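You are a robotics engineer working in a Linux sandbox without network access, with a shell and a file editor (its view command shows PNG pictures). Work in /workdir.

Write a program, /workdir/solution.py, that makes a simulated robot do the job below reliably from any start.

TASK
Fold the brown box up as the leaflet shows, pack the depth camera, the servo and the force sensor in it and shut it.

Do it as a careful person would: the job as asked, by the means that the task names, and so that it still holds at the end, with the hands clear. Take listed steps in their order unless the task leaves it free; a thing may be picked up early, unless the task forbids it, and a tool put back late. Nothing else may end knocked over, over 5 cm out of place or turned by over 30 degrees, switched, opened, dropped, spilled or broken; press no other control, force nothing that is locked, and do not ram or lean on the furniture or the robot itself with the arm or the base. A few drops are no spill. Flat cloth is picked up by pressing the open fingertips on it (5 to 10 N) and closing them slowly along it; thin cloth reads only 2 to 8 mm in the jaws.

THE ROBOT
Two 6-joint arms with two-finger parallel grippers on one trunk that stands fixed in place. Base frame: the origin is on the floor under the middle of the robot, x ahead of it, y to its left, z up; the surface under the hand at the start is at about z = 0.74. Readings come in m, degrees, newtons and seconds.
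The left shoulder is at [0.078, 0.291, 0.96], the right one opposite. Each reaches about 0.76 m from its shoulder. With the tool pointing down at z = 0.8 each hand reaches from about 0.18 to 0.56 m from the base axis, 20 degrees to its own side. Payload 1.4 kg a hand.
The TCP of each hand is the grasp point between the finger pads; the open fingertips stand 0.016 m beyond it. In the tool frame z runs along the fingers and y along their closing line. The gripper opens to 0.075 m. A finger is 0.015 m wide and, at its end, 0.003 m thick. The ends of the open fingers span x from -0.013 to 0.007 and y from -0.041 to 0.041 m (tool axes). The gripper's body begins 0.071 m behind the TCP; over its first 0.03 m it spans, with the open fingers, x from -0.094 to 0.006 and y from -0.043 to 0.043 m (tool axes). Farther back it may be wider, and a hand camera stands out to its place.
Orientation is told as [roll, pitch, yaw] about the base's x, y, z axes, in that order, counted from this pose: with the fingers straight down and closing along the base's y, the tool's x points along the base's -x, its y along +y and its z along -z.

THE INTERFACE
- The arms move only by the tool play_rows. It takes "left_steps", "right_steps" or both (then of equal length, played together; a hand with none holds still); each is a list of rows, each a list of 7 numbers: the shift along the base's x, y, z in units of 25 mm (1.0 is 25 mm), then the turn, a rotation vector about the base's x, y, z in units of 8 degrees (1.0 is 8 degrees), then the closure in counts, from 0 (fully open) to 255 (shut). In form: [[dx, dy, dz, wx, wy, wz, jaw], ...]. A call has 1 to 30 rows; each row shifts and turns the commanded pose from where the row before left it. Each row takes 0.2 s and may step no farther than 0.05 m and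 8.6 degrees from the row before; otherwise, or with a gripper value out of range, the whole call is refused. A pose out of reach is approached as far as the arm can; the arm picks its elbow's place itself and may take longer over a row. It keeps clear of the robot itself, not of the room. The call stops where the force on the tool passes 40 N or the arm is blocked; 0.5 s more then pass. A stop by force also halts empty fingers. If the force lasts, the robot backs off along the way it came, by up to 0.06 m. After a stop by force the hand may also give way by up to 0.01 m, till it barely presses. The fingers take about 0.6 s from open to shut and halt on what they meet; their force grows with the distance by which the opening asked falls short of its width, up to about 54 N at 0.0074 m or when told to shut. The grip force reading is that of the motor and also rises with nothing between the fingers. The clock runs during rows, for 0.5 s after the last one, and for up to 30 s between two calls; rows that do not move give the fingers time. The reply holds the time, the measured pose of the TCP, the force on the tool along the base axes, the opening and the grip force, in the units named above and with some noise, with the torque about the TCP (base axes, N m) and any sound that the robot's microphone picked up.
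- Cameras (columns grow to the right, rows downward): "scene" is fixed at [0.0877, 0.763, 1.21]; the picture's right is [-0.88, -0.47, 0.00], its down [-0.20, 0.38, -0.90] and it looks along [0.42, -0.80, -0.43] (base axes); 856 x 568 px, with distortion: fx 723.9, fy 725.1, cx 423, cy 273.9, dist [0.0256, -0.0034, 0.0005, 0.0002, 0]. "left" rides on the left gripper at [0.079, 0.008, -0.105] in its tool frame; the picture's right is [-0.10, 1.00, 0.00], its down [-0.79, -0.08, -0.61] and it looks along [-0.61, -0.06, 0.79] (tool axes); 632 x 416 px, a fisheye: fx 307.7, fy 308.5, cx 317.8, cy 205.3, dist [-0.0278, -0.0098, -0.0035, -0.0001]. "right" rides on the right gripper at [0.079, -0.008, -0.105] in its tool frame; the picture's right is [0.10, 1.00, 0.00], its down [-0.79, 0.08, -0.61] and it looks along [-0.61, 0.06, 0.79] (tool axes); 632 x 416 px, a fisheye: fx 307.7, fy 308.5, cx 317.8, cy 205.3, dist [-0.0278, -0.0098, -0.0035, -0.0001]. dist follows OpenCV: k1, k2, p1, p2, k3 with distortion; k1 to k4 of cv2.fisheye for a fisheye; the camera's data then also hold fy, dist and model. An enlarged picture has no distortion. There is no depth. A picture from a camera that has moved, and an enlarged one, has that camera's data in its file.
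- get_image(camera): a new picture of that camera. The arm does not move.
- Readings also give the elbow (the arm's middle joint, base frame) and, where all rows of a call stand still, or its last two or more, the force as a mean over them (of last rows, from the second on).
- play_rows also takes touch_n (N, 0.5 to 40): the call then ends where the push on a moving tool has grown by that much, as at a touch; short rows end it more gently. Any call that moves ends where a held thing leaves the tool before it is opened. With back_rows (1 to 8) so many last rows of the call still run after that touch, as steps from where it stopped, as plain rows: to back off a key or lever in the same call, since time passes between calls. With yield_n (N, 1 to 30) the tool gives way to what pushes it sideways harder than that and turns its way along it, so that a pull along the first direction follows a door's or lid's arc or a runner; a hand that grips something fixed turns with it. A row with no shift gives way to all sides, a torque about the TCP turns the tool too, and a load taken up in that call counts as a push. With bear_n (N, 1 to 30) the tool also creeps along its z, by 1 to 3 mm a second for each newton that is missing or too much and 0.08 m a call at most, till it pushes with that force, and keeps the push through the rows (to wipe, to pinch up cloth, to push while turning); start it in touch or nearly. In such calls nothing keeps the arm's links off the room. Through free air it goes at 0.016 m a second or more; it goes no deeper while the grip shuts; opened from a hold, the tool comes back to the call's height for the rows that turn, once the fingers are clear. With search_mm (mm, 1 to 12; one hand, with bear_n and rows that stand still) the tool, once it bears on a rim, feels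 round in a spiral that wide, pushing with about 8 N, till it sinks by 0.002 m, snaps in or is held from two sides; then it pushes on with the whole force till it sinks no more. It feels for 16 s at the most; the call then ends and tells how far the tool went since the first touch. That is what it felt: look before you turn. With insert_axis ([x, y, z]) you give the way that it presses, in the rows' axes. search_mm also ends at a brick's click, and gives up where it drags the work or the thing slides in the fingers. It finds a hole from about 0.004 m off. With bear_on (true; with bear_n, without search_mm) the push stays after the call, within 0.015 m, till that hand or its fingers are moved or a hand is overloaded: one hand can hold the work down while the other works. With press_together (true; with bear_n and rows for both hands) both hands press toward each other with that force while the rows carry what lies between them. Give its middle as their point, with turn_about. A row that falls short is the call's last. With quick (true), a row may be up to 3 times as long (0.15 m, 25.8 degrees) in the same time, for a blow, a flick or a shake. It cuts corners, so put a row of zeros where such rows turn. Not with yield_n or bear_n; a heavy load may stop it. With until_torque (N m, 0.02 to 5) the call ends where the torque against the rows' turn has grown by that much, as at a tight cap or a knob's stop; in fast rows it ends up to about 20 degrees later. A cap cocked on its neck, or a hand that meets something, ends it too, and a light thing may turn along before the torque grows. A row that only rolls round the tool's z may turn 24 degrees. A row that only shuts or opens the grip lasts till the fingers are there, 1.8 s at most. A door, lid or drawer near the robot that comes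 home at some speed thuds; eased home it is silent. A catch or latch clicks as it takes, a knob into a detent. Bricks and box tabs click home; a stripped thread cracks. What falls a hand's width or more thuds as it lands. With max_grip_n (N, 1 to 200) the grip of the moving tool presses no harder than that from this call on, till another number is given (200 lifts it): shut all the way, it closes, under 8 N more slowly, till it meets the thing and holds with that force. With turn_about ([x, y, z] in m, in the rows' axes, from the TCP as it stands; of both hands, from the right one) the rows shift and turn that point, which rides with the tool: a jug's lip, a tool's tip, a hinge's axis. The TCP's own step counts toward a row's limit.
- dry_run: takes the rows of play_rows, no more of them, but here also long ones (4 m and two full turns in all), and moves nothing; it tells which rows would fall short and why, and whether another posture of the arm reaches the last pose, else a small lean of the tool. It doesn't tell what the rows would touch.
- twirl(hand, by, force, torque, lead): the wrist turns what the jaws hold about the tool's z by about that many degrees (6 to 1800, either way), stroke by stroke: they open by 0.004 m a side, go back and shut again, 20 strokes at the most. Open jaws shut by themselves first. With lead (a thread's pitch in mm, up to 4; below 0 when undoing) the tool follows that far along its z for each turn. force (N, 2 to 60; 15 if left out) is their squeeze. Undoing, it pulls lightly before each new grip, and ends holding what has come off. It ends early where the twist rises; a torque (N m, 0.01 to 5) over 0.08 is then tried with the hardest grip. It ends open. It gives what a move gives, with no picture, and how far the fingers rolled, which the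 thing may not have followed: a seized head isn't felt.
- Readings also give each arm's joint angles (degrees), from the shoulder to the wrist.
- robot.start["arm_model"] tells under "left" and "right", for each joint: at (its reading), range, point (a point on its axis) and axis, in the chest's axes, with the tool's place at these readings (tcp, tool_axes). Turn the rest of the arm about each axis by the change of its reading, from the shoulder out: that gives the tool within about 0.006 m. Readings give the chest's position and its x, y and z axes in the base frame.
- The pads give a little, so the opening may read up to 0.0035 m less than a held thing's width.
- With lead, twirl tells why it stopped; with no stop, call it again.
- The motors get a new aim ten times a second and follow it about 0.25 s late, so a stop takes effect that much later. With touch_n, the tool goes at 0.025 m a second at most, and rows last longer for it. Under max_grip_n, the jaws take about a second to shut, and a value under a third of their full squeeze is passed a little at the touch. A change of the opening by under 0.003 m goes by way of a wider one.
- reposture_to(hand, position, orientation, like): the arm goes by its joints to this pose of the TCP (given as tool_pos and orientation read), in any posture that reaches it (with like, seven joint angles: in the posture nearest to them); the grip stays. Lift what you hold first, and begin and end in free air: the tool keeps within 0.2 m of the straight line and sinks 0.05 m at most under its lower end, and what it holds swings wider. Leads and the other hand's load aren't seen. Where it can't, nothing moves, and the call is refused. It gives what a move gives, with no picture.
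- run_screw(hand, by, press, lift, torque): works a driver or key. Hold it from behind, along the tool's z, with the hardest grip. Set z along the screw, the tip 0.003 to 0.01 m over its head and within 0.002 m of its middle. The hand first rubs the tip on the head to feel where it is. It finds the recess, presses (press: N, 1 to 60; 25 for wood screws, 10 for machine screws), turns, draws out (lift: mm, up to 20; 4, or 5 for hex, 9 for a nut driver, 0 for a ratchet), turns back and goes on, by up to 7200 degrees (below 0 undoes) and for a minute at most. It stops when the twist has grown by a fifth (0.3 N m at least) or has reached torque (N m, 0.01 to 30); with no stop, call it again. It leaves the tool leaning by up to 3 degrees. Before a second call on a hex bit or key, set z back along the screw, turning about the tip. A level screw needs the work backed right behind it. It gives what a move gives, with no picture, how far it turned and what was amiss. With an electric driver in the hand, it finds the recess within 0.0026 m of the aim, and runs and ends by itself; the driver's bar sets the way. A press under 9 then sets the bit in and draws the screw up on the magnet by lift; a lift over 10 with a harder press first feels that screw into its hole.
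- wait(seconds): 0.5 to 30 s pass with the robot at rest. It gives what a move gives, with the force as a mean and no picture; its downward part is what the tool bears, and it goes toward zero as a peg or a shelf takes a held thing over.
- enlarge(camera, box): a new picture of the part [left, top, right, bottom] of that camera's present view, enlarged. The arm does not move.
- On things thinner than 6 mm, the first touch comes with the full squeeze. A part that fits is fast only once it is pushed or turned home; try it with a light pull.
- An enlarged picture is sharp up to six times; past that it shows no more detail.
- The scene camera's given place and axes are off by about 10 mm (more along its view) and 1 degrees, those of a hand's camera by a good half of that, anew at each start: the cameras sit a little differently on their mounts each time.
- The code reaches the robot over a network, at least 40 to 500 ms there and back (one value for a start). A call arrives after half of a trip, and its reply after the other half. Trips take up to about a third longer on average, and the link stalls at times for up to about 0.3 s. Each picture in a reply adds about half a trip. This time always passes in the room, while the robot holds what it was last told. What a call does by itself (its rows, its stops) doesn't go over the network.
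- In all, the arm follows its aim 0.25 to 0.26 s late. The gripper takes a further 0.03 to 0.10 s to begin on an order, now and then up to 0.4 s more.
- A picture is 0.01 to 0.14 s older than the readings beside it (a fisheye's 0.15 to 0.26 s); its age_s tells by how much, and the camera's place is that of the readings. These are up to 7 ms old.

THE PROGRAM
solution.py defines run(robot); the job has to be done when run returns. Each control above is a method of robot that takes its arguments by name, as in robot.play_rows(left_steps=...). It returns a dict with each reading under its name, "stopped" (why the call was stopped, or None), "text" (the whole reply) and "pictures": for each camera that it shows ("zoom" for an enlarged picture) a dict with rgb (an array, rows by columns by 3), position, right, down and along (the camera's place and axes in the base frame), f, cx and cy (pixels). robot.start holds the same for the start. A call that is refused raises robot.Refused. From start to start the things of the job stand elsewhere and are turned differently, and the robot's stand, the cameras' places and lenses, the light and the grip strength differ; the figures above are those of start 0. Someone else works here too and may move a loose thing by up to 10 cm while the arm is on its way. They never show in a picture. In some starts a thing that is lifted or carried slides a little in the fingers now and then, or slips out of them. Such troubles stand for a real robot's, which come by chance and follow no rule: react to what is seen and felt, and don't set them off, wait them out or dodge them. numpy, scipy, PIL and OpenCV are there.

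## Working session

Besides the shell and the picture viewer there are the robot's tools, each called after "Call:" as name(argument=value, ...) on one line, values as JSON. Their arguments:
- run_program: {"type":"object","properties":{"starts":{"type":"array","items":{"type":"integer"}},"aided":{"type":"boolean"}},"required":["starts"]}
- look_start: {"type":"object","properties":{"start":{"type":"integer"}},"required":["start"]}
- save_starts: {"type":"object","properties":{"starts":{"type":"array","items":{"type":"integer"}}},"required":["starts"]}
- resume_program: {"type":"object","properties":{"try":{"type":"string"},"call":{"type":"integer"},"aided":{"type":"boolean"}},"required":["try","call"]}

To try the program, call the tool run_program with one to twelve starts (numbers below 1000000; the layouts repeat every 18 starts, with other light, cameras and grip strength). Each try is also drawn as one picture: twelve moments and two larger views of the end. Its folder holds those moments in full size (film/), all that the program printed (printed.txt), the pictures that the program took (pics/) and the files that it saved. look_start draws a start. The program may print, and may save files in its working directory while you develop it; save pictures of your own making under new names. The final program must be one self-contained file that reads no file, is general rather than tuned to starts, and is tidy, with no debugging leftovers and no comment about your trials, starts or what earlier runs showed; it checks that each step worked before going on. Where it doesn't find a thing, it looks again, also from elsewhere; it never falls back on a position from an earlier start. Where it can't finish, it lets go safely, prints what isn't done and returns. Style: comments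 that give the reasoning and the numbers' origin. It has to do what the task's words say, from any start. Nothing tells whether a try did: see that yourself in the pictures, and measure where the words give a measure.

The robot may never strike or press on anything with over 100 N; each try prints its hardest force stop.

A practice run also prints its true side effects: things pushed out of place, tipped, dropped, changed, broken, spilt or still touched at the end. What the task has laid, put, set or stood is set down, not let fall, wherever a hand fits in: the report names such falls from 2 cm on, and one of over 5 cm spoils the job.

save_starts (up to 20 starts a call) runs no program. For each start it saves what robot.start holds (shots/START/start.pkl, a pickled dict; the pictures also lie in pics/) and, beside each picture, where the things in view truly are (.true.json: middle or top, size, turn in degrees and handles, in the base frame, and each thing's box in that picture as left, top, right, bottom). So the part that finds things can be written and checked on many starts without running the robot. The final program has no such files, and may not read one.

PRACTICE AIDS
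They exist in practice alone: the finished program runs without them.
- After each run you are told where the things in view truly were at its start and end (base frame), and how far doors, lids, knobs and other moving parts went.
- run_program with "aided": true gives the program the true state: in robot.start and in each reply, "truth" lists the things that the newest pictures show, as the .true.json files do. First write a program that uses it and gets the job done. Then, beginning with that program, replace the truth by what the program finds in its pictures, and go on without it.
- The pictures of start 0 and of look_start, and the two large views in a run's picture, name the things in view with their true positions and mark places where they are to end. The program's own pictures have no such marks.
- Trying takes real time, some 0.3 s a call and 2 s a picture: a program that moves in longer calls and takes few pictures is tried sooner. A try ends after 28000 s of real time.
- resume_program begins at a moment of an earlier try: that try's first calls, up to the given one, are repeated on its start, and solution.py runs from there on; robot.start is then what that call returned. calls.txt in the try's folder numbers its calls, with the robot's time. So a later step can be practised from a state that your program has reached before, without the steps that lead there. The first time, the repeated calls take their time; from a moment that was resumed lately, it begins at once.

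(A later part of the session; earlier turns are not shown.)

Call:
run_program(starts=[144,147,148,150,151,152,153,155,156,157,160,161], aided=true)

```text
start 144: the program ran to its end; ended at 1857 s after 1094 calls; force stops 0; side effects: none; picture: runs/075_start144/film.png
truly, at the start (base frame, m): brown box middle [0.514, 0.03, 0.741], turned -169.0 degrees; depth camera middle [0.509, -0.331, 0.75], turned 34.0 degrees; brown box inside top [0.514, 0.028, 0.743], turned -169.0 degrees; servo middle [0.5, 0.39, 0.75], turned -44.0 degrees; force sensor middle [0.416, 0.334, 0.749], turned 169.0 degrees; brown box right back ear middle [0.42, -0.082, 0.741], turned to 0.0 degrees (shut 90.0, open 0.0); brown box right side middle [0.402, 0.008, 0.741], turned to 0.0 degrees (shut 90.0, open 0.0); brown box right lid wing middle [0.447, -0.168, 0.741], turned to 0.0 degrees (shut 90.0, open 0.0); brown box right front ear middle [0.384, 0.1, 0.741], turned to -0.0 degrees (shut 90.0, open 0.0); brown box inner wall middle [0.486, 0.17, 0.741], turned to 0.0 degrees (shut 90.0, open 0.0); brown box wall top middle [0.491, 0.145, 0.741], turned to 0.0 degrees (shut 90.0, open 0.0); brown box back wall middle [0.532, -0.06, 0.741], turned to -0.0 degrees (shut 90.0, open 0.0); brown box front wall middle [0.496, 0.12, 0.741], turned to -0.0 degrees (shut 90.0, open 0.0); brown box lid middle [0.548, -0.145, 0.741], turned to -0.0 degrees (shut 90.0, open 0.0); brown box lid flap middle [0.564, -0.226, 0.741], turned to 0.0 degrees (shut 90.0, open 0.0); brown box left front ear middle [0.608, 0.144, 0.741], turned to -0.0 degrees (shut 90.0, open 0.0)
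truly, at the end (base frame, m): brown box middle [0.402, 0.067, 0.741], turned -179.0 degrees; brown box wall top middle [0.401, 0.133, 0.787], turned to 82.3 degrees (shut 90.0, open 0.0); brown box front wall middle [0.4, 0.136, 0.764], turned to 89.4 degrees (shut 90.0, open 0.0); brown box inner wall middle [0.401, 0.129, 0.765], turned to 96.7 degrees (shut 90.0, open 0.0); brown box lid flap middle [0.401, 0.124, 0.768], turned to 86.7 degrees (shut 90.0, open 0.0); brown box right side middle [0.31, 0.064, 0.764], turned to 89.1 degrees (shut 90.0, open 0.0); brown box right lid wing middle [0.316, 0.06, 0.77], turned to 91.9 degrees (shut 90.0, open 0.0); brown box lid middle [0.402, 0.059, 0.786], turned to 92.8 degrees (shut 90.0, open 0.0)
truly, parts that move: brown box right back ear turns from 90 (shut) to 0 (open) degrees: 0 at the start, -8.8 to 148.7 on the way, 89.4 at the end; brown box right side turns from 90 (shut) to 0 (open) degrees: 0 at the start, 0 to 138.7 on the way, 89.1 at the end; brown box right lid wing turns from 90 (shut) to 0 (open) degrees: 0 at the start, 0 to 156.2 on the way, 91.9 at the end; brown box right front ear turns from 90 (shut) to 0 (open) degrees: -0 at the start, -8.8 to 150.7 on the way, 89.6 at the end; brown box inner wall turns from 90 (shut) to 0 (open) degrees: 0 at the start, 0 to 108.7 on the way, 96.7 at the end; brown box wall top turns from 90 (shut) to 0 (open) degrees: 0 at the start, -0.3 to 97.6 on the way, 82.3 at the end; brown box back wall turns from 90 (shut) to 0 (open) degrees: -0 at the start, -0.6 to 90.6 on the way, 87.2 at the end; brown box front wall turns from 90 (shut) to 0 (open) degrees: -0 at the start, -0.3 to 90.9 on the way, 89.4 at the end

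start 147: the program ran to its end; ended at 1931 s after 1155 calls; force stops 0; side effects: none; picture: runs/075_start147/film.png
truly, at the start (base frame, m): brown box middle [0.336, 0.061, 0.741], turned -155.0 degrees; depth camera middle [0.436, -0.336, 0.75], turned 10.0 degrees; brown box inside top [0.337, 0.059, 0.743], turned -155.0 degrees; servo middle [0.368, 0.387, 0.75], turned -136.0 degrees; force sensor middle [0.251, 0.276, 0.749], turned -132.0 degrees; brown box right lid wing middle [0.317, -0.147, 0.741], turned to 0.0 degrees (shut 90.0, open 0.0); brown box right back ear middle [0.27, -0.07, 0.741], turned to 0.0 degrees (shut 90.0, open 0.0); brown box back wall middle [0.374, -0.023, 0.741], turned to -0.0 degrees (shut 90.0, open 0.0); brown box lid middle [0.41, -0.101, 0.741], turned to -0.0 degrees (shut 90.0, open 0.0); brown box right side middle [0.232, 0.013, 0.741], turned to 0.0 degrees (shut 90.0, open 0.0); brown box lid flap middle [0.445, -0.176, 0.741], turned to 0.0 degrees (shut 90.0, open 0.0); brown box inner wall middle [0.276, 0.191, 0.741], turned to 0.0 degrees (shut 90.0, open 0.0); brown box wall top middle [0.287, 0.168, 0.741], turned to -0.0 degrees (shut 90.0, open 0.0); brown box front wall middle [0.297, 0.144, 0.741], turned to -0.0 degrees (shut 90.0, open 0.0); brown box left lid wing middle [0.506, -0.06, 0.741], turned to 0.0 degrees (shut 90.0, open 0.0); brown box left back ear middle [0.477, 0.025, 0.741], turned to 0.0 degrees (shut 90.0, open 0.0)
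truly, at the end (base frame, m): brown box middle [0.411, 0.05, 0.741], turned -175.0 degrees; brown box wall top middle [0.405, 0.116, 0.787], turned to 82.1 degrees (shut 90.0, open 0.0); brown box front wall middle [0.405, 0.119, 0.764], turned to 89.4 degrees (shut 90.0, open 0.0); brown box inner wall middle [0.405, 0.112, 0.765], turned to 97.0 degrees (shut 90.0, open 0.0); brown box lid flap middle [0.406, 0.107, 0.769], turned to 86.8 degrees (shut 90.0, open 0.0); brown box right side middle [0.319, 0.042, 0.764], turned to 89.1 degrees (shut 90.0, open 0.0); brown box right lid wing middle [0.324, 0.038, 0.77], turned to 89.5 degrees (shut 90.0, open 0.0); brown box lid middle [0.411, 0.043, 0.787], turned to 92.7 degrees (shut 90.0, open 0.0)
truly, parts that move: brown box right lid wing turns from 90 (shut) to 0 (open) degrees: 0 at the start, 0 to 152.4 on the way, 89.5 at the end; brown box right back ear turns from 90 (shut) to 0 (open) degrees: 0 at the start, -13.7 to 147.9 on the way, 89.4 at the end; brown box back wall turns from 90 (shut) to 0 (open) degrees: -0 at the start, -0.7 to 90.6 on the way, 87.2 at the end; brown box lid turns from 90 (shut) to 0 (open) degrees: -0 at the start, -0.4 to 92.7 on the way, 92.7 at the end; brown box right side turns from 90 (shut) to 0 (open) degrees: 0 at the start, 0 to 141 on the way, 89.1 at the end; brown box lid flap turns from 90 (shut) to 0 (open) degrees: 0 at the start, 0 to 107.6 on the way, 86.8 at the end; brown box inner wall turns from 90 (shut) to 0 (open) degrees: 0 at the start, -0.1 to 109.1 on the way, 97 at the end; brown box wall top turns from 90 (shut) to 0 (open) degrees: -0 at the start, -0.2 to 97.6 on the way, 82.1 at the end
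lay the box straight: the left hand does not come to bear on the box; looking again

start 148: the program ran to its end; ended at 2126 s after 1225 calls; force stops 0; side effects: none; picture: runs/075_start148/film.png
truly, at the start (base frame, m): brown box middle [0.378, -0.006, 0.741], turned -158.0 degrees; depth camera middle [0.317, -0.532, 0.75], turned 51.0 degrees; brown box inside top [0.379, -0.007, 0.743], turned -158.0 degrees; servo middle [0.435, 0.214, 0.75], turned 153.0 degrees; force sensor middle [0.311, 0.177, 0.749], turned 1.0 degrees; brown box front wall middle [0.343, 0.079, 0.741], turned to -0.0 degrees (shut 90.0, open 0.0); brown box wall top middle [0.334, 0.103, 0.741], turned to -0.0 degrees (shut 90.0, open 0.0); brown box inner wall middle [0.324, 0.127, 0.741], turned to 0.0 degrees (shut 90.0, open 0.0); brown box right front ear middle [0.237, 0.038, 0.741], turned to -0.0 degrees (shut 90.0, open 0.0); brown box left front ear middle [0.448, 0.125, 0.741], turned to -0.0 degrees (shut 90.0, open 0.0); brown box right back ear middle [0.308, -0.133, 0.741], turned to 0.0 degrees (shut 90.0, open 0.0); brown box right side middle [0.273, -0.049, 0.741], turned to 0.0 degrees (shut 90.0, open 0.0); brown box right lid wing middle [0.351, -0.213, 0.741], turned to 0.0 degrees (shut 90.0, open 0.0); brown box left side middle [0.484, 0.038, 0.741], turned to 0.0 degrees (shut 90.0, open 0.0); brown box back wall middle [0.413, -0.091, 0.741], turned to -0.0 degrees (shut 90.0, open 0.0); brown box lid middle [0.446, -0.171, 0.741], turned to -0.0 degrees (shut 90.0, open 0.0)
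truly, at the end (base frame, m): brown box middle [0.424, 0.071, 0.741], turned -178.0 degrees; brown box wall top middle [0.422, 0.137, 0.787], turned to 81.6 degrees (shut 90.0, open 0.0); brown box front wall middle [0.422, 0.14, 0.764], turned to 89.4 degrees (shut 90.0, open 0.0); brown box inner wall middle [0.422, 0.133, 0.765], turned to 97.4 degrees (shut 90.0, open 0.0); brown box lid flap middle [0.422, 0.128, 0.768], turned to 86.8 degrees (shut 90.0, open 0.0); brown box right side middle [0.332, 0.068, 0.764], turned to 89.1 degrees (shut 90.0, open 0.0); brown box right lid wing middle [0.337, 0.064, 0.77], turned to 90.5 degrees (shut 90.0, open 0.0); brown box lid middle [0.424, 0.064, 0.787], turned to 92.7 degrees (shut 90.0, open 0.0)
truly, parts that move: brown box front wall turns from 90 (shut) to 0 (open) degrees: -0 at the start, -0.3 to 90.5 on the way, 89.4 at the end; brown box wall top turns from 90 (shut) to 0 (open) degrees: -0 at the start, -0.4 to 97.1 on the way, 81.6 at the end; brown box inner wall turns from 90 (shut) to 0 (open) degrees: 0 at the start, 0 to 110.4 on the way, 97.4 at the end; brown box right front ear turns from 90 (shut) to 0 (open) degrees: -0 at the start, -11.7 to 153.3 on the way, 89.6 at the end; brown box left front ear turns from 90 (shut) to 0 (open) degrees: -0 at the start, -10.1 to 157.1 on the way, 89.6 at the end; brown box right back ear turns from 90 (shut) to 0 (open) degrees: 0 at the start, -11.6 to 149.2 on the way, 89.5 at the end; brown box right side turns from 90 (shut) to 0 (open) degrees: 0 at the start, 0 to 140 on the way, 89.1 at the end; brown box right lid wing turns from 90 (shut) to 0 (open) degrees: 0 at the start, 0 to 153.2 on the way, 90.5 at the end

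start 150: the program ran to its end; ended at 2524 s after 1356 calls; force stops 0; side effects: none; picture: runs/075_start150/film.png
truly, at the start (base frame, m): brown box middle [0.382, -0.057, 0.741], turned -156.0 degrees; depth camera middle [0.273, -0.378, 0.75], turned -25.0 degrees; brown box inside top [0.382, -0.059, 0.743], turned -156.0 degrees; servo middle [0.338, 0.31, 0.75], turned -15.0 degrees; force sensor middle [0.208, 0.145, 0.749], turned -21.0 degrees; brown box right back ear middle [0.316, -0.188, 0.741], turned to 0.0 degrees (shut 90.0, open 0.0); brown box back wall middle [0.42, -0.141, 0.741], turned to -0.0 degrees (shut 90.0, open 0.0); brown box right side middle [0.278, -0.105, 0.741], turned to 0.0 degrees (shut 90.0, open 0.0); brown box right lid wing middle [0.362, -0.265, 0.741], turned to 0.0 degrees (shut 90.0, open 0.0); brown box lid middle [0.455, -0.22, 0.741], turned to -0.0 degrees (shut 90.0, open 0.0); brown box inner wall middle [0.323, 0.073, 0.741], turned to 0.0 degrees (shut 90.0, open 0.0); brown box wall top middle [0.333, 0.05, 0.741], turned to -0.0 degrees (shut 90.0, open 0.0); brown box left back ear middle [0.523, -0.094, 0.741], turned to 0.0 degrees (shut 90.0, open 0.0); brown box front wall middle [0.344, 0.026, 0.741], turned to -0.0 degrees (shut 90.0, open 0.0); brown box right front ear middle [0.239, -0.019, 0.741], turned to -0.0 degrees (shut 90.0, open 0.0); brown box lid flap middle [0.489, -0.295, 0.741], turned to 0.0 degrees (shut 90.0, open 0.0)
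truly, at the end (base frame, m): brown box middle [0.41, 0.076, 0.741], turned -179.0 degrees; depth camera middle [0.415, 0.041, 0.753], turned 2.0 degrees; brown box inside top [0.41, 0.074, 0.743], turned -179.0 degrees; servo middle [0.452, 0.087, 0.753], turned -89.0 degrees; force sensor middle [0.208, 0.145, 0.749], turned -21.0 degrees; brown box lid flap middle [0.414, -0.126, 0.866], turned to 63.8 degrees (shut 90.0, open 0.0); brown box wall top middle [0.409, 0.142, 0.787], turned to 82.3 degrees (shut 90.0, open 0.0); brown box lid middle [0.413, -0.079, 0.809], turned to -0.5 degrees (shut 90.0, open 0.0); brown box right lid wing middle [0.327, -0.073, 0.824], turned to 91.9 degrees (shut 90.0, open 0.0); brown box left lid wing middle [0.499, -0.069, 0.824], turned to 92.6 degrees (shut 90.0, open 0.0); brown box front wall middle [0.409, 0.145, 0.764], turned to 89.4 degrees (shut 90.0, open 0.0); brown box inner wall middle [0.409, 0.138, 0.765], turned to 96.7 degrees (shut 90.0, open 0.0); brown box right side middle [0.318, 0.074, 0.764], turned to 88.7 degrees (shut 90.0, open 0.0); brown box left side middle [0.502, 0.078, 0.764], turned to 88.8 degrees (shut 90.0, open 0.0); brown box right back ear middle [0.345, 0.007, 0.764], turned to 87.0 degrees (shut 90.0, open 0.0); brown box back wall middle [0.412, -0.011, 0.756], turned to 38.3 degrees (shut 90.0, open 0.0)
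truly, parts that move: brown box right back ear turns from 90 (shut) to 0 (open) degrees: 0 at the start, -10.6 to 149 on the way, 87 at the end; brown box back wall turns from 90 (shut) to 0 (open) degrees: -0 at the start, -0.7 to 90.5 on the way, 38.3 at the end; brown box right side turns from 90 (shut) to 0 (open) degrees: 0 at the start, 0 to 139.5 on the way, 88.7 at the end; brown box right lid wing turns from 90 (shut) to 0 (open) degrees: 0 at the start, 0 to 154.3 on the way, 91.9 at the end; brown box lid turns from 90 (shut) to 0 (open) degrees: -0 at the start, -0.5 to 12.1 on the way, -0.5 at the end; brown box inner wall turns from 90 (shut) to 0 (open) degrees: 0 at the start, 0 to 110.1 on the way, 96.7 at the end; brown box wall top turns from 90 (shut) to 0 (open) degrees: -0 at the start, -0.2 to 97.9 on the way, 82.3 at the end; brown box left back ear turns from 90 (shut) to 0 (open) degrees: 0 at the start, -13.9 to 151.5 on the way, 86.6 at the end
pack the depth camera: the fingers met something on their way to the depth camera; looking again
pack the force sensor: the fingers met something on their way to the force sensor; looking again
pack the force sensor: the fingers met something on their way to the force sensor; looking again
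pack the force sensor: the fingers met something on their way to the force sensor; looking again
pack the force sensor: the fingers met something on their way to the force sensor; looking again
pack the force sensor: the fingers met something on their way to the force sensor; looking again
pack the force sensor: the fingers met something on their way to the force sensor; looking again
pack the force sensor: the fingers met something on their way to the force sensor; looking again
pack the force sensor: the fingers met something on their way to the force sensor; looking again
pack the force sensor: the fingers met something on their way to the force sensor; looking again
pack the force sensor: the fingers met something on their way to the force sensor; looking again

start 151: the program ran to its end; ended at 2103 s after 1149 calls; force stops 2, the hardest at 40 N; side effects: none; picture: runs/075_start151/film.png
truly, at the start (base frame, m): brown box middle [0.424, 0.095, 0.741], turned -169.0 degrees; depth camera middle [0.313, -0.358, 0.75], turned -71.0 degrees; brown box inside top [0.424, 0.094, 0.743], turned -169.0 degrees; servo middle [0.23, 0.261, 0.75], turned 149.0 degrees; force sensor middle [0.318, 0.269, 0.749], turned -122.0 degrees; brown box right lid wing middle [0.355, -0.102, 0.741], turned to 0.0 degrees (shut 90.0, open 0.0); brown box right back ear middle [0.329, -0.015, 0.741], turned to 0.0 degrees (shut 90.0, open 0.0); brown box lid middle [0.457, -0.08, 0.741], turned to -0.0 degrees (shut 90.0, open 0.0); brown box back wall middle [0.441, 0.005, 0.741], turned to -0.0 degrees (shut 90.0, open 0.0); brown box right side middle [0.312, 0.074, 0.741], turned to 0.0 degrees (shut 90.0, open 0.0); brown box lid flap middle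 [0.472, -0.161, 0.741], turned to 0.0 degrees (shut 90.0, open 0.0); brown box right front ear middle [0.295, 0.167, 0.741], turned to -0.0 degrees (shut 90.0, open 0.0); brown box wall top middle [0.402, 0.211, 0.741], turned to -0.0 degrees (shut 90.0, open 0.0); brown box inner wall middle [0.398, 0.236, 0.741], turned to 0.0 degrees (shut 90.0, open 0.0); brown box front wall middle [0.407, 0.185, 0.741], turned to -0.0 degrees (shut 90.0, open 0.0); brown box left lid wing middle [0.559, -0.064, 0.741], turned to 0.0 degrees (shut 90.0, open 0.0)
truly, at the end (base frame, m): brown box middle [0.413, 0.069, 0.741], turned -179.0 degrees; brown box inside top [0.413, 0.067, 0.743], turned -179.0 degrees; brown box wall top middle [0.412, 0.135, 0.787], turned to 84.9 degrees (shut 90.0, open 0.0); brown box front wall middle [0.412, 0.138, 0.764], turned to 89.4 degrees (shut 90.0, open 0.0); brown box inner wall middle [0.412, 0.131, 0.765], turned to 95.6 degrees (shut 90.0, open 0.0); brown box lid flap middle [0.412, 0.127, 0.768], turned to 85.0 degrees (shut 90.0, open 0.0); brown box right side middle [0.321, 0.067, 0.764], turned to 89.2 degrees (shut 90.0, open 0.0); brown box right lid wing middle [0.326, 0.063, 0.769], turned to 90.6 degrees (shut 90.0, open 0.0); brown box lid middle [0.413, 0.061, 0.786], turned to 93.1 degrees (shut 90.0, open 0.0)
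truly, parts that move: brown box right lid wing turns from 90 (shut) to 0 (open) degrees: 0 at the start, 0 to 153.5 on the way, 90.6 at the end; brown box right back ear turns from 90 (shut) to 0 (open) degrees: 0 at the start, -13 to 149.4 on the way, 89.5 at the end; brown box lid turns from 90 (shut) to 0 (open) degrees: -0 at the start, -0.7 to 93.1 on the way, 93.1 at the end; brown box back wall turns from 90 (shut) to 0 (open) degrees: -0 at the start, -1 to 90.6 on the way, 87.2 at the end; brown box right side turns from 90 (shut) to 0 (open) degrees: 0 at the start, 0 to 140.7 on the way, 89.2 at the end; brown box lid flap turns from 90 (shut) to 0 (open) degrees: 0 at the start, 0 to 108.8 on the way, 85 at the end; brown box right front ear turns from 90 (shut) to 0 (open) degrees: -0 at the start, -13 to 152.6 on the way, 89.6 at the end; brown box wall top turns from 90 (shut) to 0 (open) degrees: -0 at the start, -0.3 to 96.6 on the way, 84.9 at the end

start 152: the program ran to its end; ended at 2125 s after 1277 calls; force stops 3, the hardest at 48 N; side effects: none; picture: runs/075_start152/film.png
truly, at the start (base frame, m): brown box middle [0.519, 0.061, 0.741], turned -154.0 degrees; depth camera middle [0.641, -0.317, 0.75], turned 135.0 degrees; brown box inside top [0.52, 0.059, 0.743], turned -154.0 degrees; servo middle [0.43, 0.274, 0.75], turned -47.0 degrees; force sensor middle [0.315, 0.235, 0.749], turned 98.0 degrees; brown box right back ear middle [0.457, -0.071, 0.741], turned to 0.0 degrees (shut 90.0, open 0.0); brown box right side middle [0.416, 0.01, 0.741], turned to 0.0 degrees (shut 90.0, open 0.0); brown box right front ear middle [0.375, 0.095, 0.741], turned to -0.0 degrees (shut 90.0, open 0.0);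 brown box right lid wing middle [0.505, -0.148, 0.741], turned to 0.0 degrees (shut 90.0, open 0.0); brown box inner wall middle [0.456, 0.189, 0.741], turned to 0.0 degrees (shut 90.0, open 0.0); brown box back wall middle [0.559, -0.022, 0.741], turned to -0.0 degrees (shut 90.0, open 0.0); brown box wall top middle [0.467, 0.166, 0.741], turned to -0.0 degrees (shut 90.0, open 0.0); brown box front wall middle [0.479, 0.143, 0.741], turned to -0.0 degrees (shut 90.0, open 0.0); brown box lid middle [0.597, -0.099, 0.741], turned to -0.0 degrees (shut 90.0, open 0.0); brown box lid flap middle [0.634, -0.173, 0.741], turned to 0.0 degrees (shut 90.0, open 0.0); brown box left front ear middle [0.58, 0.196, 0.741], turned to -0.0 degrees (shut 90.0, open 0.0)
truly, at the end (base frame, m): brown box right front ear middle [0.346, 0.126, 0.764], turned to 89.6 degrees (shut 90.0, open 0.0); brown box wall top middle [0.409, 0.127, 0.787], turned to 82.5 degrees (shut 90.0, open 0.0); brown box front wall middle [0.409, 0.13, 0.764], turned to 89.5 degrees (shut 90.0, open 0.0); brown box inner wall middle [0.409, 0.124, 0.765], turned to 98.0 degrees (shut 90.0, open 0.0); brown box lid flap middle [0.409, 0.119, 0.768], turned to 84.9 degrees (shut 90.0, open 0.0); brown box right side middle [0.318, 0.06, 0.764], turned to 89.2 degrees (shut 90.0, open 0.0); brown box right lid wing middle [0.323, 0.056, 0.769], turned to 89.2 degrees (shut 90.0, open 0.0); brown box lid middle [0.41, 0.054, 0.786], turned to 93.1 degrees (shut 90.0, open 0.0)
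truly, parts that move: brown box right back ear turns from 90 (shut) to 0 (open) degrees: 0 at the start, -16.5 to 149.9 on the way, 89.4 at the end; brown box right side turns from 90 (shut) to 0 (open) degrees: 0 at the start, 0 to 141.9 on the way, 89.2 at the end; brown box right front ear turns from 90 (shut) to 0 (open) degrees: -0 at the start, -16.5 to 149.2 on the way, 89.6 at the end; brown box right lid wing turns from 90 (shut) to 0 (open) degrees: 0 at the start, 0 to 150.4 on the way, 89.2 at the end; brown box inner wall turns from 90 (shut) to 0 (open) degrees: 0 at the start, -0.2 to 109.8 on the way, 98 at the end; brown box back wall turns from 90 (shut) to 0 (open) degrees: -0 at the start, -0.7 to 90.6 on the way, 87.2 at the end; brown box wall top turns from 90 (shut) to 0 (open) degrees: -0 at the start, -0.3 to 98.1 on the way, 82.5 at the end; brown box front wall turns from 90 (shut) to 0 (open) degrees: -0 at the start, -0.3 to 90.6 on the way, 89.5 at the end

start 153: the program ran to its end; ended at 1968 s after 1106 calls; force stops 0; side effects: none; picture: runs/075_start153/film.png
truly, at the start (base frame, m): brown box middle [0.448, 0.078, 0.741], turned 157.0 degrees; depth camera middle [0.549, -0.3, 0.75], turned 81.0 degrees; brown box inside top [0.448, 0.076, 0.743], turned 157.0 degrees; servo middle [0.317, 0.255, 0.75], turned -45.0 degrees; force sensor middle [0.551, 0.241, 0.749], turned 119.0 degrees; brown box lid middle [0.38, -0.087, 0.741], turned to 0.0 degrees (shut 90.0, open 0.0); brown box right lid wing middle [0.283, -0.049, 0.741], turned to 0.0 degrees (shut 90.0, open 0.0); brown box lid flap middle [0.348, -0.163, 0.741], turned to 0.0 degrees (shut 90.0, open 0.0); brown box back wall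 middle [0.413, -0.007, 0.741], turned to -0.0 degrees (shut 90.0, open 0.0); brown box right back ear middle [0.308, 0.037, 0.741], turned to 0.0 degrees (shut 90.0, open 0.0); brown box left lid wing middle [0.474, -0.129, 0.741], turned to 0.0 degrees (shut 90.0, open 0.0); brown box left back ear middle [0.518, -0.05, 0.741], turned to 0.0 degrees (shut 90.0, open 0.0); brown box right side middle [0.343, 0.122, 0.741], turned to 0.0 degrees (shut 90.0, open 0.0); brown box right front ear middle [0.379, 0.209, 0.741], turned to -0.0 degrees (shut 90.0, open 0.0); brown box left side middle [0.554, 0.034, 0.741], turned to 0.0 degrees (shut 90.0, open 0.0); brown box front wall middle [0.484, 0.162, 0.741], turned to -0.0 degrees (shut 90.0, open 0.0)
truly, at the end (base frame, m): brown box middle [0.416, 0.068, 0.741], turned -180.0 degrees; brown box wall top middle [0.415, 0.134, 0.787], turned to 80.2 degrees (shut 90.0, open 0.0); brown box front wall middle [0.415, 0.137, 0.764], turned to 89.4 degrees (shut 90.0, open 0.0); brown box inner wall middle [0.415, 0.13, 0.766], turned to 98.8 degrees (shut 90.0, open 0.0); brown box lid flap middle [0.415, 0.126, 0.768], turned to 86.6 degrees (shut 90.0, open 0.0); brown box right side middle [0.324, 0.068, 0.764], turned to 89.1 degrees (shut 90.0, open 0.0); brown box right lid wing middle [0.328, 0.063, 0.769], turned to 88.7 degrees (shut 90.0, open 0.0); brown box lid middle [0.416, 0.061, 0.786], turned to 92.9 degrees (shut 90.0, open 0.0)
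truly, parts that move: brown box lid turns from 90 (shut) to 0 (open) degrees: 0 at the start, -0.4 to 92.9 on the way, 92.9 at the end; brown box right lid wing turns from 90 (shut) to 0 (open) degrees: 0 at the start, 0 to 150.9 on the way, 88.7 at the end; brown box lid flap turns from 90 (shut) to 0 (open) degrees: 0 at the start, 0 to 108.9 on the way, 86.6 at the end; brown box back wall turns from 90 (shut) to 0 (open) degrees: -0 at the start, -0.6 to 90.6 on the way, 87.2 at the end; brown box right back ear turns from 90 (shut) to 0 (open) degrees: 0 at the start, -9.5 to 151.2 on the way, 89.5 at the end; brown box left lid wing turns from 90 (shut) to 0 (open) degrees: 0 at the start, 0 to 157.8 on the way, 93 at the end; brown box left back ear turns from 90 (shut) to 0 (open) degrees: 0 at the start, -10.4 to 154.7 on the way, 89.4 at the end; brown box right side turns from 90 (shut) to 0 (open) degrees: 0 at the start, 0 to 139 on the way, 89.1 at the end

start 155: the program ran to its end; ended at 1980 s after 1137 calls; force stops 1, the hardest at 40 N; side effects: none; picture: runs/075_start155/film.png
truly, at the start (base frame, m): brown box middle [0.453, -0.004, 0.741], turned -24.0 degrees; depth camera middle [0.295, -0.354, 0.75], turned -50.0 degrees; brown box inside top [0.453, -0.002, 0.743], turned -24.0 degrees; servo middle [0.266, 0.202, 0.75], turned 32.0 degrees; force sensor middle [0.45, 0.329, 0.749], turned -95.0 degrees; brown box left lid wing middle [0.43, 0.204, 0.741], turned to 0.0 degrees (shut 90.0, open 0.0); brown box left back ear middle [0.385, 0.126, 0.741], turned to 0.0 degrees (shut 90.0, open 0.0); brown box left front ear middle [0.31, -0.044, 0.741], turned to -0.0 degrees (shut 90.0, open 0.0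); brown box inner wall middle [0.395, -0.135, 0.741], turned to 0.0 degrees (shut 90.0, open 0.0); brown box wall top middle [0.406, -0.111, 0.741], turned to -0.0 degrees (shut 90.0, open 0.0); brown box front wall middle [0.416, -0.088, 0.741], turned to -0.0 degrees (shut 90.0, open 0.0); brown box left side middle [0.348, 0.042, 0.741], turned to 0.0 degrees (shut 90.0, open 0.0); brown box lid middle [0.524, 0.16, 0.741], turned to -0.0 degrees (shut 90.0, open 0.0); brown box back wall middle [0.489, 0.081, 0.741], turned to -0.0 degrees (shut 90.0, open 0.0); brown box lid flap middle [0.557, 0.235, 0.741], turned to 0.0 degrees (shut 90.0, open 0.0); brown box right front ear middle [0.52, -0.136, 0.741], turned to -0.0 degrees (shut 90.0, open 0.0)
truly, at the end (base frame, m): brown box wall top middle [0.406, -0.146, 0.787], turned to 83.1 degrees (shut 90.0, open 0.0); brown box front wall middle [0.406, -0.15, 0.764], turned to 89.5 degrees (shut 90.0, open 0.0); brown box inner wall middle [0.406, -0.143, 0.765], turned to 97.3 degrees (shut 90.0, open 0.0); brown box lid flap middle [0.406, -0.139, 0.768], turned to 85.3 degrees (shut 90.0, open 0.0); brown box left side middle [0.315, -0.079, 0.764], turned to 89.2 degrees (shut 90.0, open 0.0); brown box left lid wing middle [0.32, -0.075, 0.769], turned to 89.6 degrees (shut 90.0, open 0.0); brown box lid middle [0.407, -0.073, 0.786], turned to 92.9 degrees (shut 90.0, open 0.0)
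truly, parts that move: brown box left lid wing turns from 90 (shut) to 0 (open) degrees: 0 at the start, 0 to 151.5 on the way, 89.6 at the end; brown box left back ear turns from 90 (shut) to 0 (open) degrees: 0 at the start, -5.4 to 149.2 on the way, 89.5 at the end; brown box left front ear turns from 90 (shut) to 0 (open) degrees: -0 at the start, -5.4 to 152.6 on the way, 89.6 at the end; brown box inner wall turns from 90 (shut) to 0 (open) degrees: 0 at the start, -0.1 to 110.2 on the way, 97.3 at the end; brown box wall top turns from 90 (shut) to 0 (open) degrees: -0 at the start, -0.3 to 97.4 on the way, 83.1 at the end; brown box front wall turns from 90 (shut) to 0 (open) degrees: -0 at the start, -0.3 to 90.5 on the way, 89.5 at the end; brown box left side turns from 90 (shut) to 0 (open) degrees: 0 at the start, 0 to 137 on the way, 89.2 at the end; brown box lid turns from 90 (shut) to 0 (open) degrees: -0 at the start, -0.6 to 92.9 on the way, 92.9 at the end

start 156: the program ran to its end; ended at 2280 s after 1313 calls; force stops 5, the hardest at 72 N; side effects: none; picture: runs/075_start156/film.png
truly, at the start (base frame, m): brown box middle [0.445, -0.088, 0.741], turned 174.0 degrees; depth camera middle [0.4, -0.495, 0.75], turned -95.0 degrees; brown box inside top [0.445, -0.09, 0.743], turned 174.0 degrees; servo middle [0.335, 0.106, 0.75], turned 89.0 degrees; force sensor middle [0.443, 0.105, 0.749], turned -168.0 degrees; brown box right front ear middle [0.341, 0.017, 0.741], turned to -0.0 degrees (shut 90.0, open 0.0); brown box right side middle [0.331, -0.076, 0.741], turned to 0.0 degrees (shut 90.0, open 0.0); brown box right back ear middle [0.322, -0.167, 0.741], turned to 0.0 degrees (shut 90.0, open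 0.0); brown box right lid wing middle [0.323, -0.258, 0.741], turned to 0.0 degrees (shut 90.0, open 0.0); brown box wall top middle [0.457, 0.029, 0.741], turned to -0.0 degrees (shut 90.0, open 0.0); brown box inner wall middle [0.46, 0.054, 0.741], turned to 0.0 degrees (shut 90.0, open 0.0); brown box front wall middle [0.455, 0.003, 0.741], turned to -0.0 degrees (shut 90.0, open 0.0); brown box lid middle [0.427, -0.266, 0.741], turned to -0.0 degrees (shut 90.0, open 0.0); brown box back wall middle [0.436, -0.179, 0.741], turned to -0.0 degrees (shut 90.0, open 0.0); brown box lid flap middle [0.418, -0.347, 0.741], turned to 0.0 degrees (shut 90.0, open 0.0); brown box left lid wing middle [0.53, -0.279, 0.741], turned to 0.0 degrees (shut 90.0, open 0.0)
truly, at the end (base frame, m): brown box middle [0.408, 0.066, 0.741], turned -179.0 degrees; brown box wall top middle [0.407, 0.132, 0.787], turned to 83.2 degrees (shut 90.0, open 0.0); brown box front wall middle [0.407, 0.136, 0.764], turned to 89.4 degrees (shut 90.0, open 0.0); brown box inner wall middle [0.407, 0.129, 0.765], turned to 95.9 degrees (shut 90.0, open 0.0); brown box lid flap middle [0.407, 0.124, 0.767], turned to 86.3 degrees (shut 90.0, open 0.0); brown box right side middle [0.316, 0.065, 0.764], turned to 89.2 degrees (shut 90.0, open 0.0); brown box right lid wing middle [0.322, 0.061, 0.769], turned to 91.3 degrees (shut 90.0, open 0.0); brown box lid middle [0.408, 0.059, 0.786], turned to 93.3 degrees (shut 90.0, open 0.0)
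truly, parts that move: brown box right front ear turns from 90 (shut) to 0 (open) degrees: -0 at the start, -9.7 to 157.3 on the way, 89.6 at the end; brown box right side turns from 90 (shut) to 0 (open) degrees: 0 at the start, 0 to 139.1 on the way, 89.2 at the end; brown box right back ear turns from 90 (shut) to 0 (open) degrees: 0 at the start, -9.7 to 150.8 on the way, 89.5 at the end; brown box right lid wing turns from 90 (shut) to 0 (open) degrees: 0 at the start, 0 to 154.6 on the way, 91.3 at the end; brown box wall top turns from 90 (shut) to 0 (open) degrees: -0 at the start, -0.2 to 97.8 on the way, 83.2 at the end; brown box inner wall turns from 90 (shut) to 0 (open) degrees: 0 at the start, -0.2 to 109.2 on the way, 95.9 at the end; brown box front wall turns from 90 (shut) to 0 (open) degrees: -0 at the start, -0.3 to 90.5 on the way, 89.4 at the end; brown box lid turns from 90 (shut) to 0 (open) degrees: -0 at the start, -0.7 to 93.3 on the way, 93.3 at the end
fold a side up: the left arm was held up on its way; looking again

start 157: the program ran to its end; ended at 2308 s after 1422 calls; force stops 1, the hardest at 40 N; side effects: none; picture: runs/075_start157/film.png
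truly, at the start (base frame, m): brown box middle [0.408, -0.126, 0.741], turned 169.0 degrees; depth camera middle [0.255, -0.418, 0.75], turned 14.0 degrees; brown box inside top [0.407, -0.127, 0.743], turned 169.0 degrees; servo middle [0.341, 0.161, 0.75], turned 70.0 degrees; force sensor middle [0.22, 0.08, 0.749], turned -134.0 degrees; brown box right lid wing middle [0.271, -0.283, 0.741], turned to 0.0 degrees (shut 90.0, open 0.0); brown box right front ear middle [0.314, -0.011, 0.741], turned to -0.0 degrees (shut 90.0, open 0.0); brown box right back ear middle [0.278, -0.193, 0.741], turned to 0.0 degrees (shut 90.0, open 0.0); brown box lid middle [0.373, -0.3, 0.741], turned to -0.0 degrees (shut 90.0, open 0.0); brown box back wall middle [0.39, -0.216, 0.741], turned to -0.0 degrees (shut 90.0, open 0.0); brown box lid flap middle [0.357, -0.381, 0.741], turned to 0.0 degrees (shut 90.0, open 0.0); brown box right side middle [0.296, -0.103, 0.741], turned to 0.0 degrees (shut 90.0, open 0.0); brown box inner wall middle [0.435, 0.015, 0.741], turned to 0.0 degrees (shut 90.0, open 0.0); brown box wall top middle [0.43, -0.01, 0.741], turned to -0.0 degrees (shut 90.0, open 0.0); brown box front wall middle [0.425, -0.035, 0.741], turned to -0.0 degrees (shut 90.0, open 0.0); brown box left lid wing middle [0.474, -0.323, 0.741], turned to 0.0 degrees (shut 90.0, open 0.0)
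truly, at the end (base frame, m): brown box middle [0.407, 0.07, 0.741], turned -178.0 degrees; brown box wall top middle [0.405, 0.136, 0.787], turned to 82.4 degrees (shut 90.0, open 0.0); brown box front wall middle [0.405, 0.139, 0.764], turned to 89.4 degrees (shut 90.0, open 0.0); brown box inner wall middle [0.405, 0.132, 0.765], turned to 96.6 degrees (shut 90.0, open 0.0); brown box lid flap middle [0.405, 0.128, 0.768], turned to 86.7 degrees (shut 90.0, open 0.0); brown box right side middle [0.316, 0.067, 0.764], turned to 90.9 degrees (shut 90.0, open 0.0); brown box right lid wing middle [0.321, 0.063, 0.77], turned to 91.0 degrees (shut 90.0, open 0.0); brown box lid middle [0.408, 0.063, 0.786], turned to 92.8 degrees (shut 90.0, open 0.0)
truly, parts that move: brown box right lid wing turns from 90 (shut) to 0 (open) degrees: 0 at the start, 0 to 155.3 on the way, 91 at the end; brown box right front ear turns from 90 (shut) to 0 (open) degrees: -0 at the start, -4.7 to 154.3 on the way, 89.6 at the end; brown box right back ear turns from 90 (shut) to 0 (open) degrees: 0 at the start, -4.7 to 146.6 on the way, 89.4 at the end; brown box lid turns from 90 (shut) to 0 (open) degrees: -0 at the start, -0.5 to 92.8 on the way, 92.8 at the end; brown box back wall turns from 90 (shut) to 0 (open) degrees: -0 at the start, -0.6 to 90.6 on the way, 87.2 at the end; brown box lid flap turns from 90 (shut) to 0 (open) degrees: 0 at the start, 0 to 111.8 on the way, 86.7 at the end; brown box right side turns from 90 (shut) to 0 (open) degrees: 0 at the start, 0 to 136.7 on the way, 90.9 at the end; brown box inner wall turns from 90 (shut) to 0 (open) degrees: 0 at the start, 0 to 110.5 on the way, 96.6 at the end
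lay the box straight: the box is not as it was expected; looking again

start 160: the program ran to its end; ended at 2417 s after 1317 calls; force stops 1, the hardest at 40 N; side effects: none; picture: runs/075_start160/film.png
truly, at the start (base frame, m): brown box middle [0.427, -0.07, 0.741], turned -154.0 degrees; depth camera middle [0.444, -0.382, 0.75], turned 73.0 degrees; brown box inside top [0.427, -0.071, 0.743], turned -154.0 degrees; servo middle [0.357, 0.274, 0.75], turned 71.0 degrees; force sensor middle [0.479, 0.184, 0.749], turned -102.0 degrees; brown box right side middle [0.324, -0.119, 0.741], turned to 0.0 degrees (shut 90.0, open 0.0); brown box inner wall middle [0.365, 0.059, 0.741], turned to 0.0 degrees (shut 90.0, open 0.0); brown box right back ear middle [0.364, -0.201, 0.741], turned to 0.0 degrees (shut 90.0, open 0.0); brown box wall top middle [0.376, 0.037, 0.741], turned to -0.0 degrees (shut 90.0, open 0.0); brown box front wall middle [0.387, 0.013, 0.741], turned to -0.0 degrees (shut 90.0, open 0.0); brown box right front ear middle [0.283, -0.034, 0.741], turned to -0.0 degrees (shut 90.0, open 0.0); brown box right lid wing middle [0.412, -0.278, 0.741], turned to 0.0 degrees (shut 90.0, open 0.0); brown box back wall middle [0.466, -0.152, 0.741], turned to -0.0 degrees (shut 90.0, open 0.0); brown box left front ear middle [0.488, 0.065, 0.741], turned to -0.0 degrees (shut 90.0, open 0.0); brown box lid middle [0.504, -0.23, 0.741], turned to -0.0 degrees (shut 90.0, open 0.0); brown box left side middle [0.53, -0.02, 0.741], turned to 0.0 degrees (shut 90.0, open 0.0)
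truly, at the end (base frame, m): brown box middle [0.403, 0.072, 0.741], turned -179.0 degrees; brown box inside top [0.403, 0.07, 0.743], turned -179.0 degrees; brown box wall top middle [0.403, 0.138, 0.787], turned to 82.4 degrees (shut 90.0, open 0.0); brown box front wall middle [0.403, 0.141, 0.764], turned to 89.4 degrees (shut 90.0, open 0.0); brown box inner wall middle [0.403, 0.134, 0.765], turned to 96.7 degrees (shut 90.0, open 0.0); brown box lid flap middle [0.403, 0.13, 0.767], turned to 86.2 degrees (shut 90.0, open 0.0); brown box right side middle [0.312, 0.071, 0.764], turned to 89.6 degrees (shut 90.0, open 0.0); brown box right lid wing middle [0.317, 0.067, 0.769], turned to 93.0 degrees (shut 90.0, open 0.0); brown box lid middle [0.404, 0.065, 0.786], turned to 93.3 degrees (shut 90.0, open 0.0)
truly, parts that move: brown box right side turns from 90 (shut) to 0 (open) degrees: 0 at the start, 0 to 142.2 on the way, 89.6 at the end; brown box inner wall turns from 90 (shut) to 0 (open) degrees: 0 at the start, 0 to 110.8 on the way, 96.7 at the end; brown box right back ear turns from 90 (shut) to 0 (open) degrees: 0 at the start, -11.9 to 152.3 on the way, 89.4 at the end; brown box wall top turns from 90 (shut) to 0 (open) degrees: -0 at the start, -0.5 to 96.3 on the way, 82.4 at the end; brown box front wall turns from 90 (shut) to 0 (open) degrees: -0 at the start, -0.6 to 90.8 on the way, 89.4 at the end; brown box right front ear turns from 90 (shut) to 0 (open) degrees: -0 at the start, -11.8 to 157.1 on the way, 89.6 at the end; brown box right lid wing turns from 90 (shut) to 0 (open) degrees: 0 at the start, 0 to 157 on the way, 93 at the end; brown box back wall turns from 90 (shut) to 0 (open) degrees: -0 at the start, -0.7 to 90.6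 on the way, 87.2 at the end

start 161: the program ran to its end; ended at 2328 s after 1333 calls; force stops 0; side effects: none; picture: runs/075_start161/film.png
truly, at the start (base frame, m): brown box middle [0.486, 0.037, 0.741], turned 153.0 degrees; depth camera middle [0.566, -0.294, 0.75], turned 173.0 degrees; brown box inside top [0.485, 0.036, 0.743], turned 153.0 degrees; servo middle [0.688, 0.246, 0.75], turned 53.0 degrees; force sensor middle [0.47, 0.269, 0.749], turned -67.0 degrees; brown box right lid wing middle [0.311, -0.077, 0.741], turned to 0.0 degrees (shut 90.0, open 0.0); brown box lid middle [0.405, -0.122, 0.741], turned to -0.0 degrees (shut 90.0, open 0.0); brown box right back ear middle [0.343, 0.008, 0.741], turned to 0.0 degrees (shut 90.0, open 0.0); brown box lid flap middle [0.367, -0.195, 0.741], turned to 0.0 degrees (shut 90.0, open 0.0); brown box back wall middle [0.444, -0.045, 0.741], turned to -0.0 degrees (shut 90.0, open 0.0); brown box right side middle [0.384, 0.089, 0.741], turned to 0.0 degrees (shut 90.0, open 0.0); brown box left lid wing middle [0.496, -0.171, 0.741], turned to 0.0 degrees (shut 90.0, open 0.0); brown box left back ear middle [0.546, -0.096, 0.741], turned to 0.0 degrees (shut 90.0, open 0.0); brown box left side middle [0.587, -0.015, 0.741], turned to 0.0 degrees (shut 90.0, open 0.0); brown box right front ear middle [0.427, 0.173, 0.741], turned to -0.0 degrees (shut 90.0, open 0.0); brown box front wall middle [0.527, 0.119, 0.741], turned to -0.0 degrees (shut 90.0, open 0.0)
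truly, at the end (base frame, m): brown box middle [0.438, 0.073, 0.741], turned -179.0 degrees; brown box wall top middle [0.437, 0.139, 0.787], turned to 82.3 degrees (shut 90.0, open 0.0); brown box front wall middle [0.437, 0.142, 0.764], turned to 89.4 degrees (shut 90.0, open 0.0); brown box inner wall middle [0.437, 0.135, 0.765], turned to 96.7 degrees (shut 90.0, open 0.0); brown box lid flap middle [0.437, 0.131, 0.767], turned to 86.4 degrees (shut 90.0, open 0.0); brown box right side middle [0.346, 0.072, 0.764], turned to 89.2 degrees (shut 90.0, open 0.0); brown box right lid wing middle [0.351, 0.067, 0.769], turned to 89.2 degrees (shut 90.0, open 0.0); brown box lid middle [0.438, 0.066, 0.786], turned to 93.2 degrees (shut 90.0, open 0.0)
truly, parts that move: brown box right lid wing turns from 90 (shut) to 0 (open) degrees: 0 at the start, 0 to 151.7 on the way, 89.2 at the end; brown box lid turns from 90 (shut) to 0 (open) degrees: -0 at the start, -0.3 to 93.2 on the way, 93.2 at the end; brown box right back ear turns from 90 (shut) to 0 (open) degrees: 0 at the start, -6.2 to 150.3 on the way, 89.5 at the end; brown box lid flap turns from 90 (shut) to 0 (open) degrees: 0 at the start, 0 to 108.1 on the way, 86.4 at the end; brown box back wall turns from 90 (shut) to 0 (open) degrees: -0 at the start, -0.7 to 90.6 on the way, 87.2 at the end; brown box right side turns from 90 (shut) to 0 (open) degrees: 0 at the start, 0 to 137.4 on the way, 89.2 at the end; brown box left lid wing turns from 90 (shut) to 0 (open) degrees: 0 at the start, 0 to 156.8 on the way, 92.4 at the end; brown box left back ear turns from 90 (shut) to 0 (open) degrees: 0 at the start, -9 to 152.3 on the way, 89.4 at the end
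```

```bash
cd /workdir; mkdir -p keep075 && cp -r src dev.py keep075/
awk '/STAGE contents/{f=1} f' runs/075_start150/log.txt | grep -v "tour\|travel\|thing .*\(camera\|servo\)" | cut -c1-210 | head -48; echo; grep -B7 -A3 "at 7[0-9]\| 7[0-9] N\|7[0-9]\.[0-9] N" runs/075_start156/log.txt | cut -c1-230; grep TEXT runs/075_start156/log.txt | grep force | cut -c1-120
```

```text
1699 STAGE contents 1699.9
1699 PACK depth camera
1699   use carry right [165 15 f 26] [8.3 11.9 18.3] 1s
1715    . settle r [168 439 77] [-1 -1 3] g 75.1 0 
1717    . settle r [167 439 75] [0 -1 2] g 75.1 0 
1722 TEXT stopped in row 9 (right hand): the force on the tool changed by as much as was asked (hand on the robot's body); the commanded pose now lies on the row's line, as far along as the tool got []
1722   resync right take [-7.3 5.4 9.4] 1.6
1722   resync right play [0 0 0] 0
1722    . carry r [157 446 11] [3 -0 -3] g 52.6 0 
1724    . carry r [158 442 67] [0 -1 -4] g 52.6 0 
1724 RECOVER
1726    . leave r [157 443 146] [0 -0 -2] g 75.2 0 
1749   look 133 L 163/198,167/186,162/191,210/213,15/19,41/42,214/232,255/271 [411 75 -180] [-4 -2 -1]  li=2/-0 fl=60/64!
1749   thing 140 force sensor 0.67 [204 144 0] [-4 -1 21]
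1749 PACK depth camera
1749   use carry right [165 15 f 26] [8.2 12.2 15] 1s
1778    . settle r [163 442 74] [3 -1 -0] g 75.2 0 
1783    . carry r [152 452 8] [1 -0 12] g 51.4 0 
1785    . carry r [152 452 8] [2 -0 10] g 25.5 30 
1797    . carry r [4 37 63] [-3 -4 1] g 25.5 30 
1798   look 142 R 132/136 [412 75 -179] [-3 -2 -0] 
1799    . settle r [1 34 64] [-6 -6 -1] g 25.5 30 
1803    . carry r [1 35 11] [-0 1 6] g 25.4 30 
1805    . carry r [-0 34 8] [-5 -5 2] g 36.5 0 
1807    . carry r [1 33 96] [1 0 -2] g 75 0 
1808   look 143 R 131/140 [411 76 -179] [-4 -1 -0] 
1808 PACK servo
1808   use carry left [180 0 f 26] [0 18.2 11.9] 0s
1821    . settle l [75 -230 77] [0 0 2] g 75 0 
1823    . settle l [77 -229 76] [0 1 2] g 75 0 
1828    . carry l [78 -228 8] [-0 0 2] g 67.8 0 
1830    . carry l [78 -229 7] [-2 -0 2] g 37.4 26 
1835    . carry l [-47 -17 75] [-6 2 -0] g 37.4 26 
1836   look 145 L 133/155 [411 75 -180] [-4 -2 -1] 
1837    . settle l [-38 -16 74] [6 -4 -1] g 37.4 26 
1839    . settle l [-37 -14 74] [7 -3 -2] g 37.4 26 
1841    . settle l [-38 -14 75] [6 -4 -1] g 37.4 25 
1845    . carry l [-39 -14 11] [-3 2 1] g 37.4 26 
1846    . carry l [-39 -15 10] [2 -1 0] g 48.5 0 
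1848    . carry l [-46 -18 101] [1 -0 -3] g 75.1 0 
1849   look 146 L 119/145 [412 76 -179] [-3 -1 -0] 
1849 PACK force sensor
1849   use carry left [0 -30 f 26] [35.1 26.4 -10.4] 12s
1867   thing 147 force sensor 0.98 [204 144 0] [-4 -1 21]
1868    . settle l [180 -74 70] [4 -1 -2] g 75.1 0 
1870    . settle l [181 -71 69] [2 -0 -1] g 75.1 0 
1874 TEXT stopped in row 7 (left hand): the force on the tool changed by as much as was asked; the commanded pose now lies on the row's line, as far along as the tool got []
1874   resync left take [17.2 5.8 27.4] 1.1

 339    . bite l [110 -47 6] [-3 -1 22] g 36.9 20 s+=48
 340    . bite l [109 -47 7] [-3 -0 21] g 37 18 s+=54
 342    . bite l [107 -47 9] [-2 0 22] g 36.2 19 s+=60
 344    . bite l [106 -47 10] [4 -3 20] g 35.8 18 s+=66
 346    . bite l [103 -47 13] [0 -2 20] g 32.7 19 s+=74
 347    . bite l [100 -46 15] [-2 0 19] g 28.2 18 s+=83
 353    . bite l [91 -46 3] [0 0 17] g 2.9 19 s+=131
 358 TEXT stopped in row 3 (left hand): the force on the tool passed its limit at 72 N (the readings are from after the stop); the commanded pose is now the measured one []
 358   resync left take [157.6 -60.3 -72.8] 34.9
 358   resync left play [0 0 0] 0
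 358    . leave l [-29 31 13] [-17 -2 10] g 8.6 0 ba=1
  80 TEXT stopped in row 3 (left hand): the force on the tool changed by as much as was asked; the commanded pose now li
 141 TEXT stopped in row 3 (right hand): the force on the tool passed its limit at 40 N (the readings are from after the
 306 TEXT stopped in row 3 (left hand): the force on the tool passed its limit at 52 N (the readings are from after the 
 358 TEXT stopped in row 3 (left hand): the force on the tool passed its limit at 72 N (the readings are from after the 
 360 TEXT stopped in row 3 (left hand): the force on the tool passed its limit at 40 N (the readings are from after the 
1780 TEXT stopped in row 4 (right hand): the force on the tool passed its limit at 43 N (the readings are from after the
```

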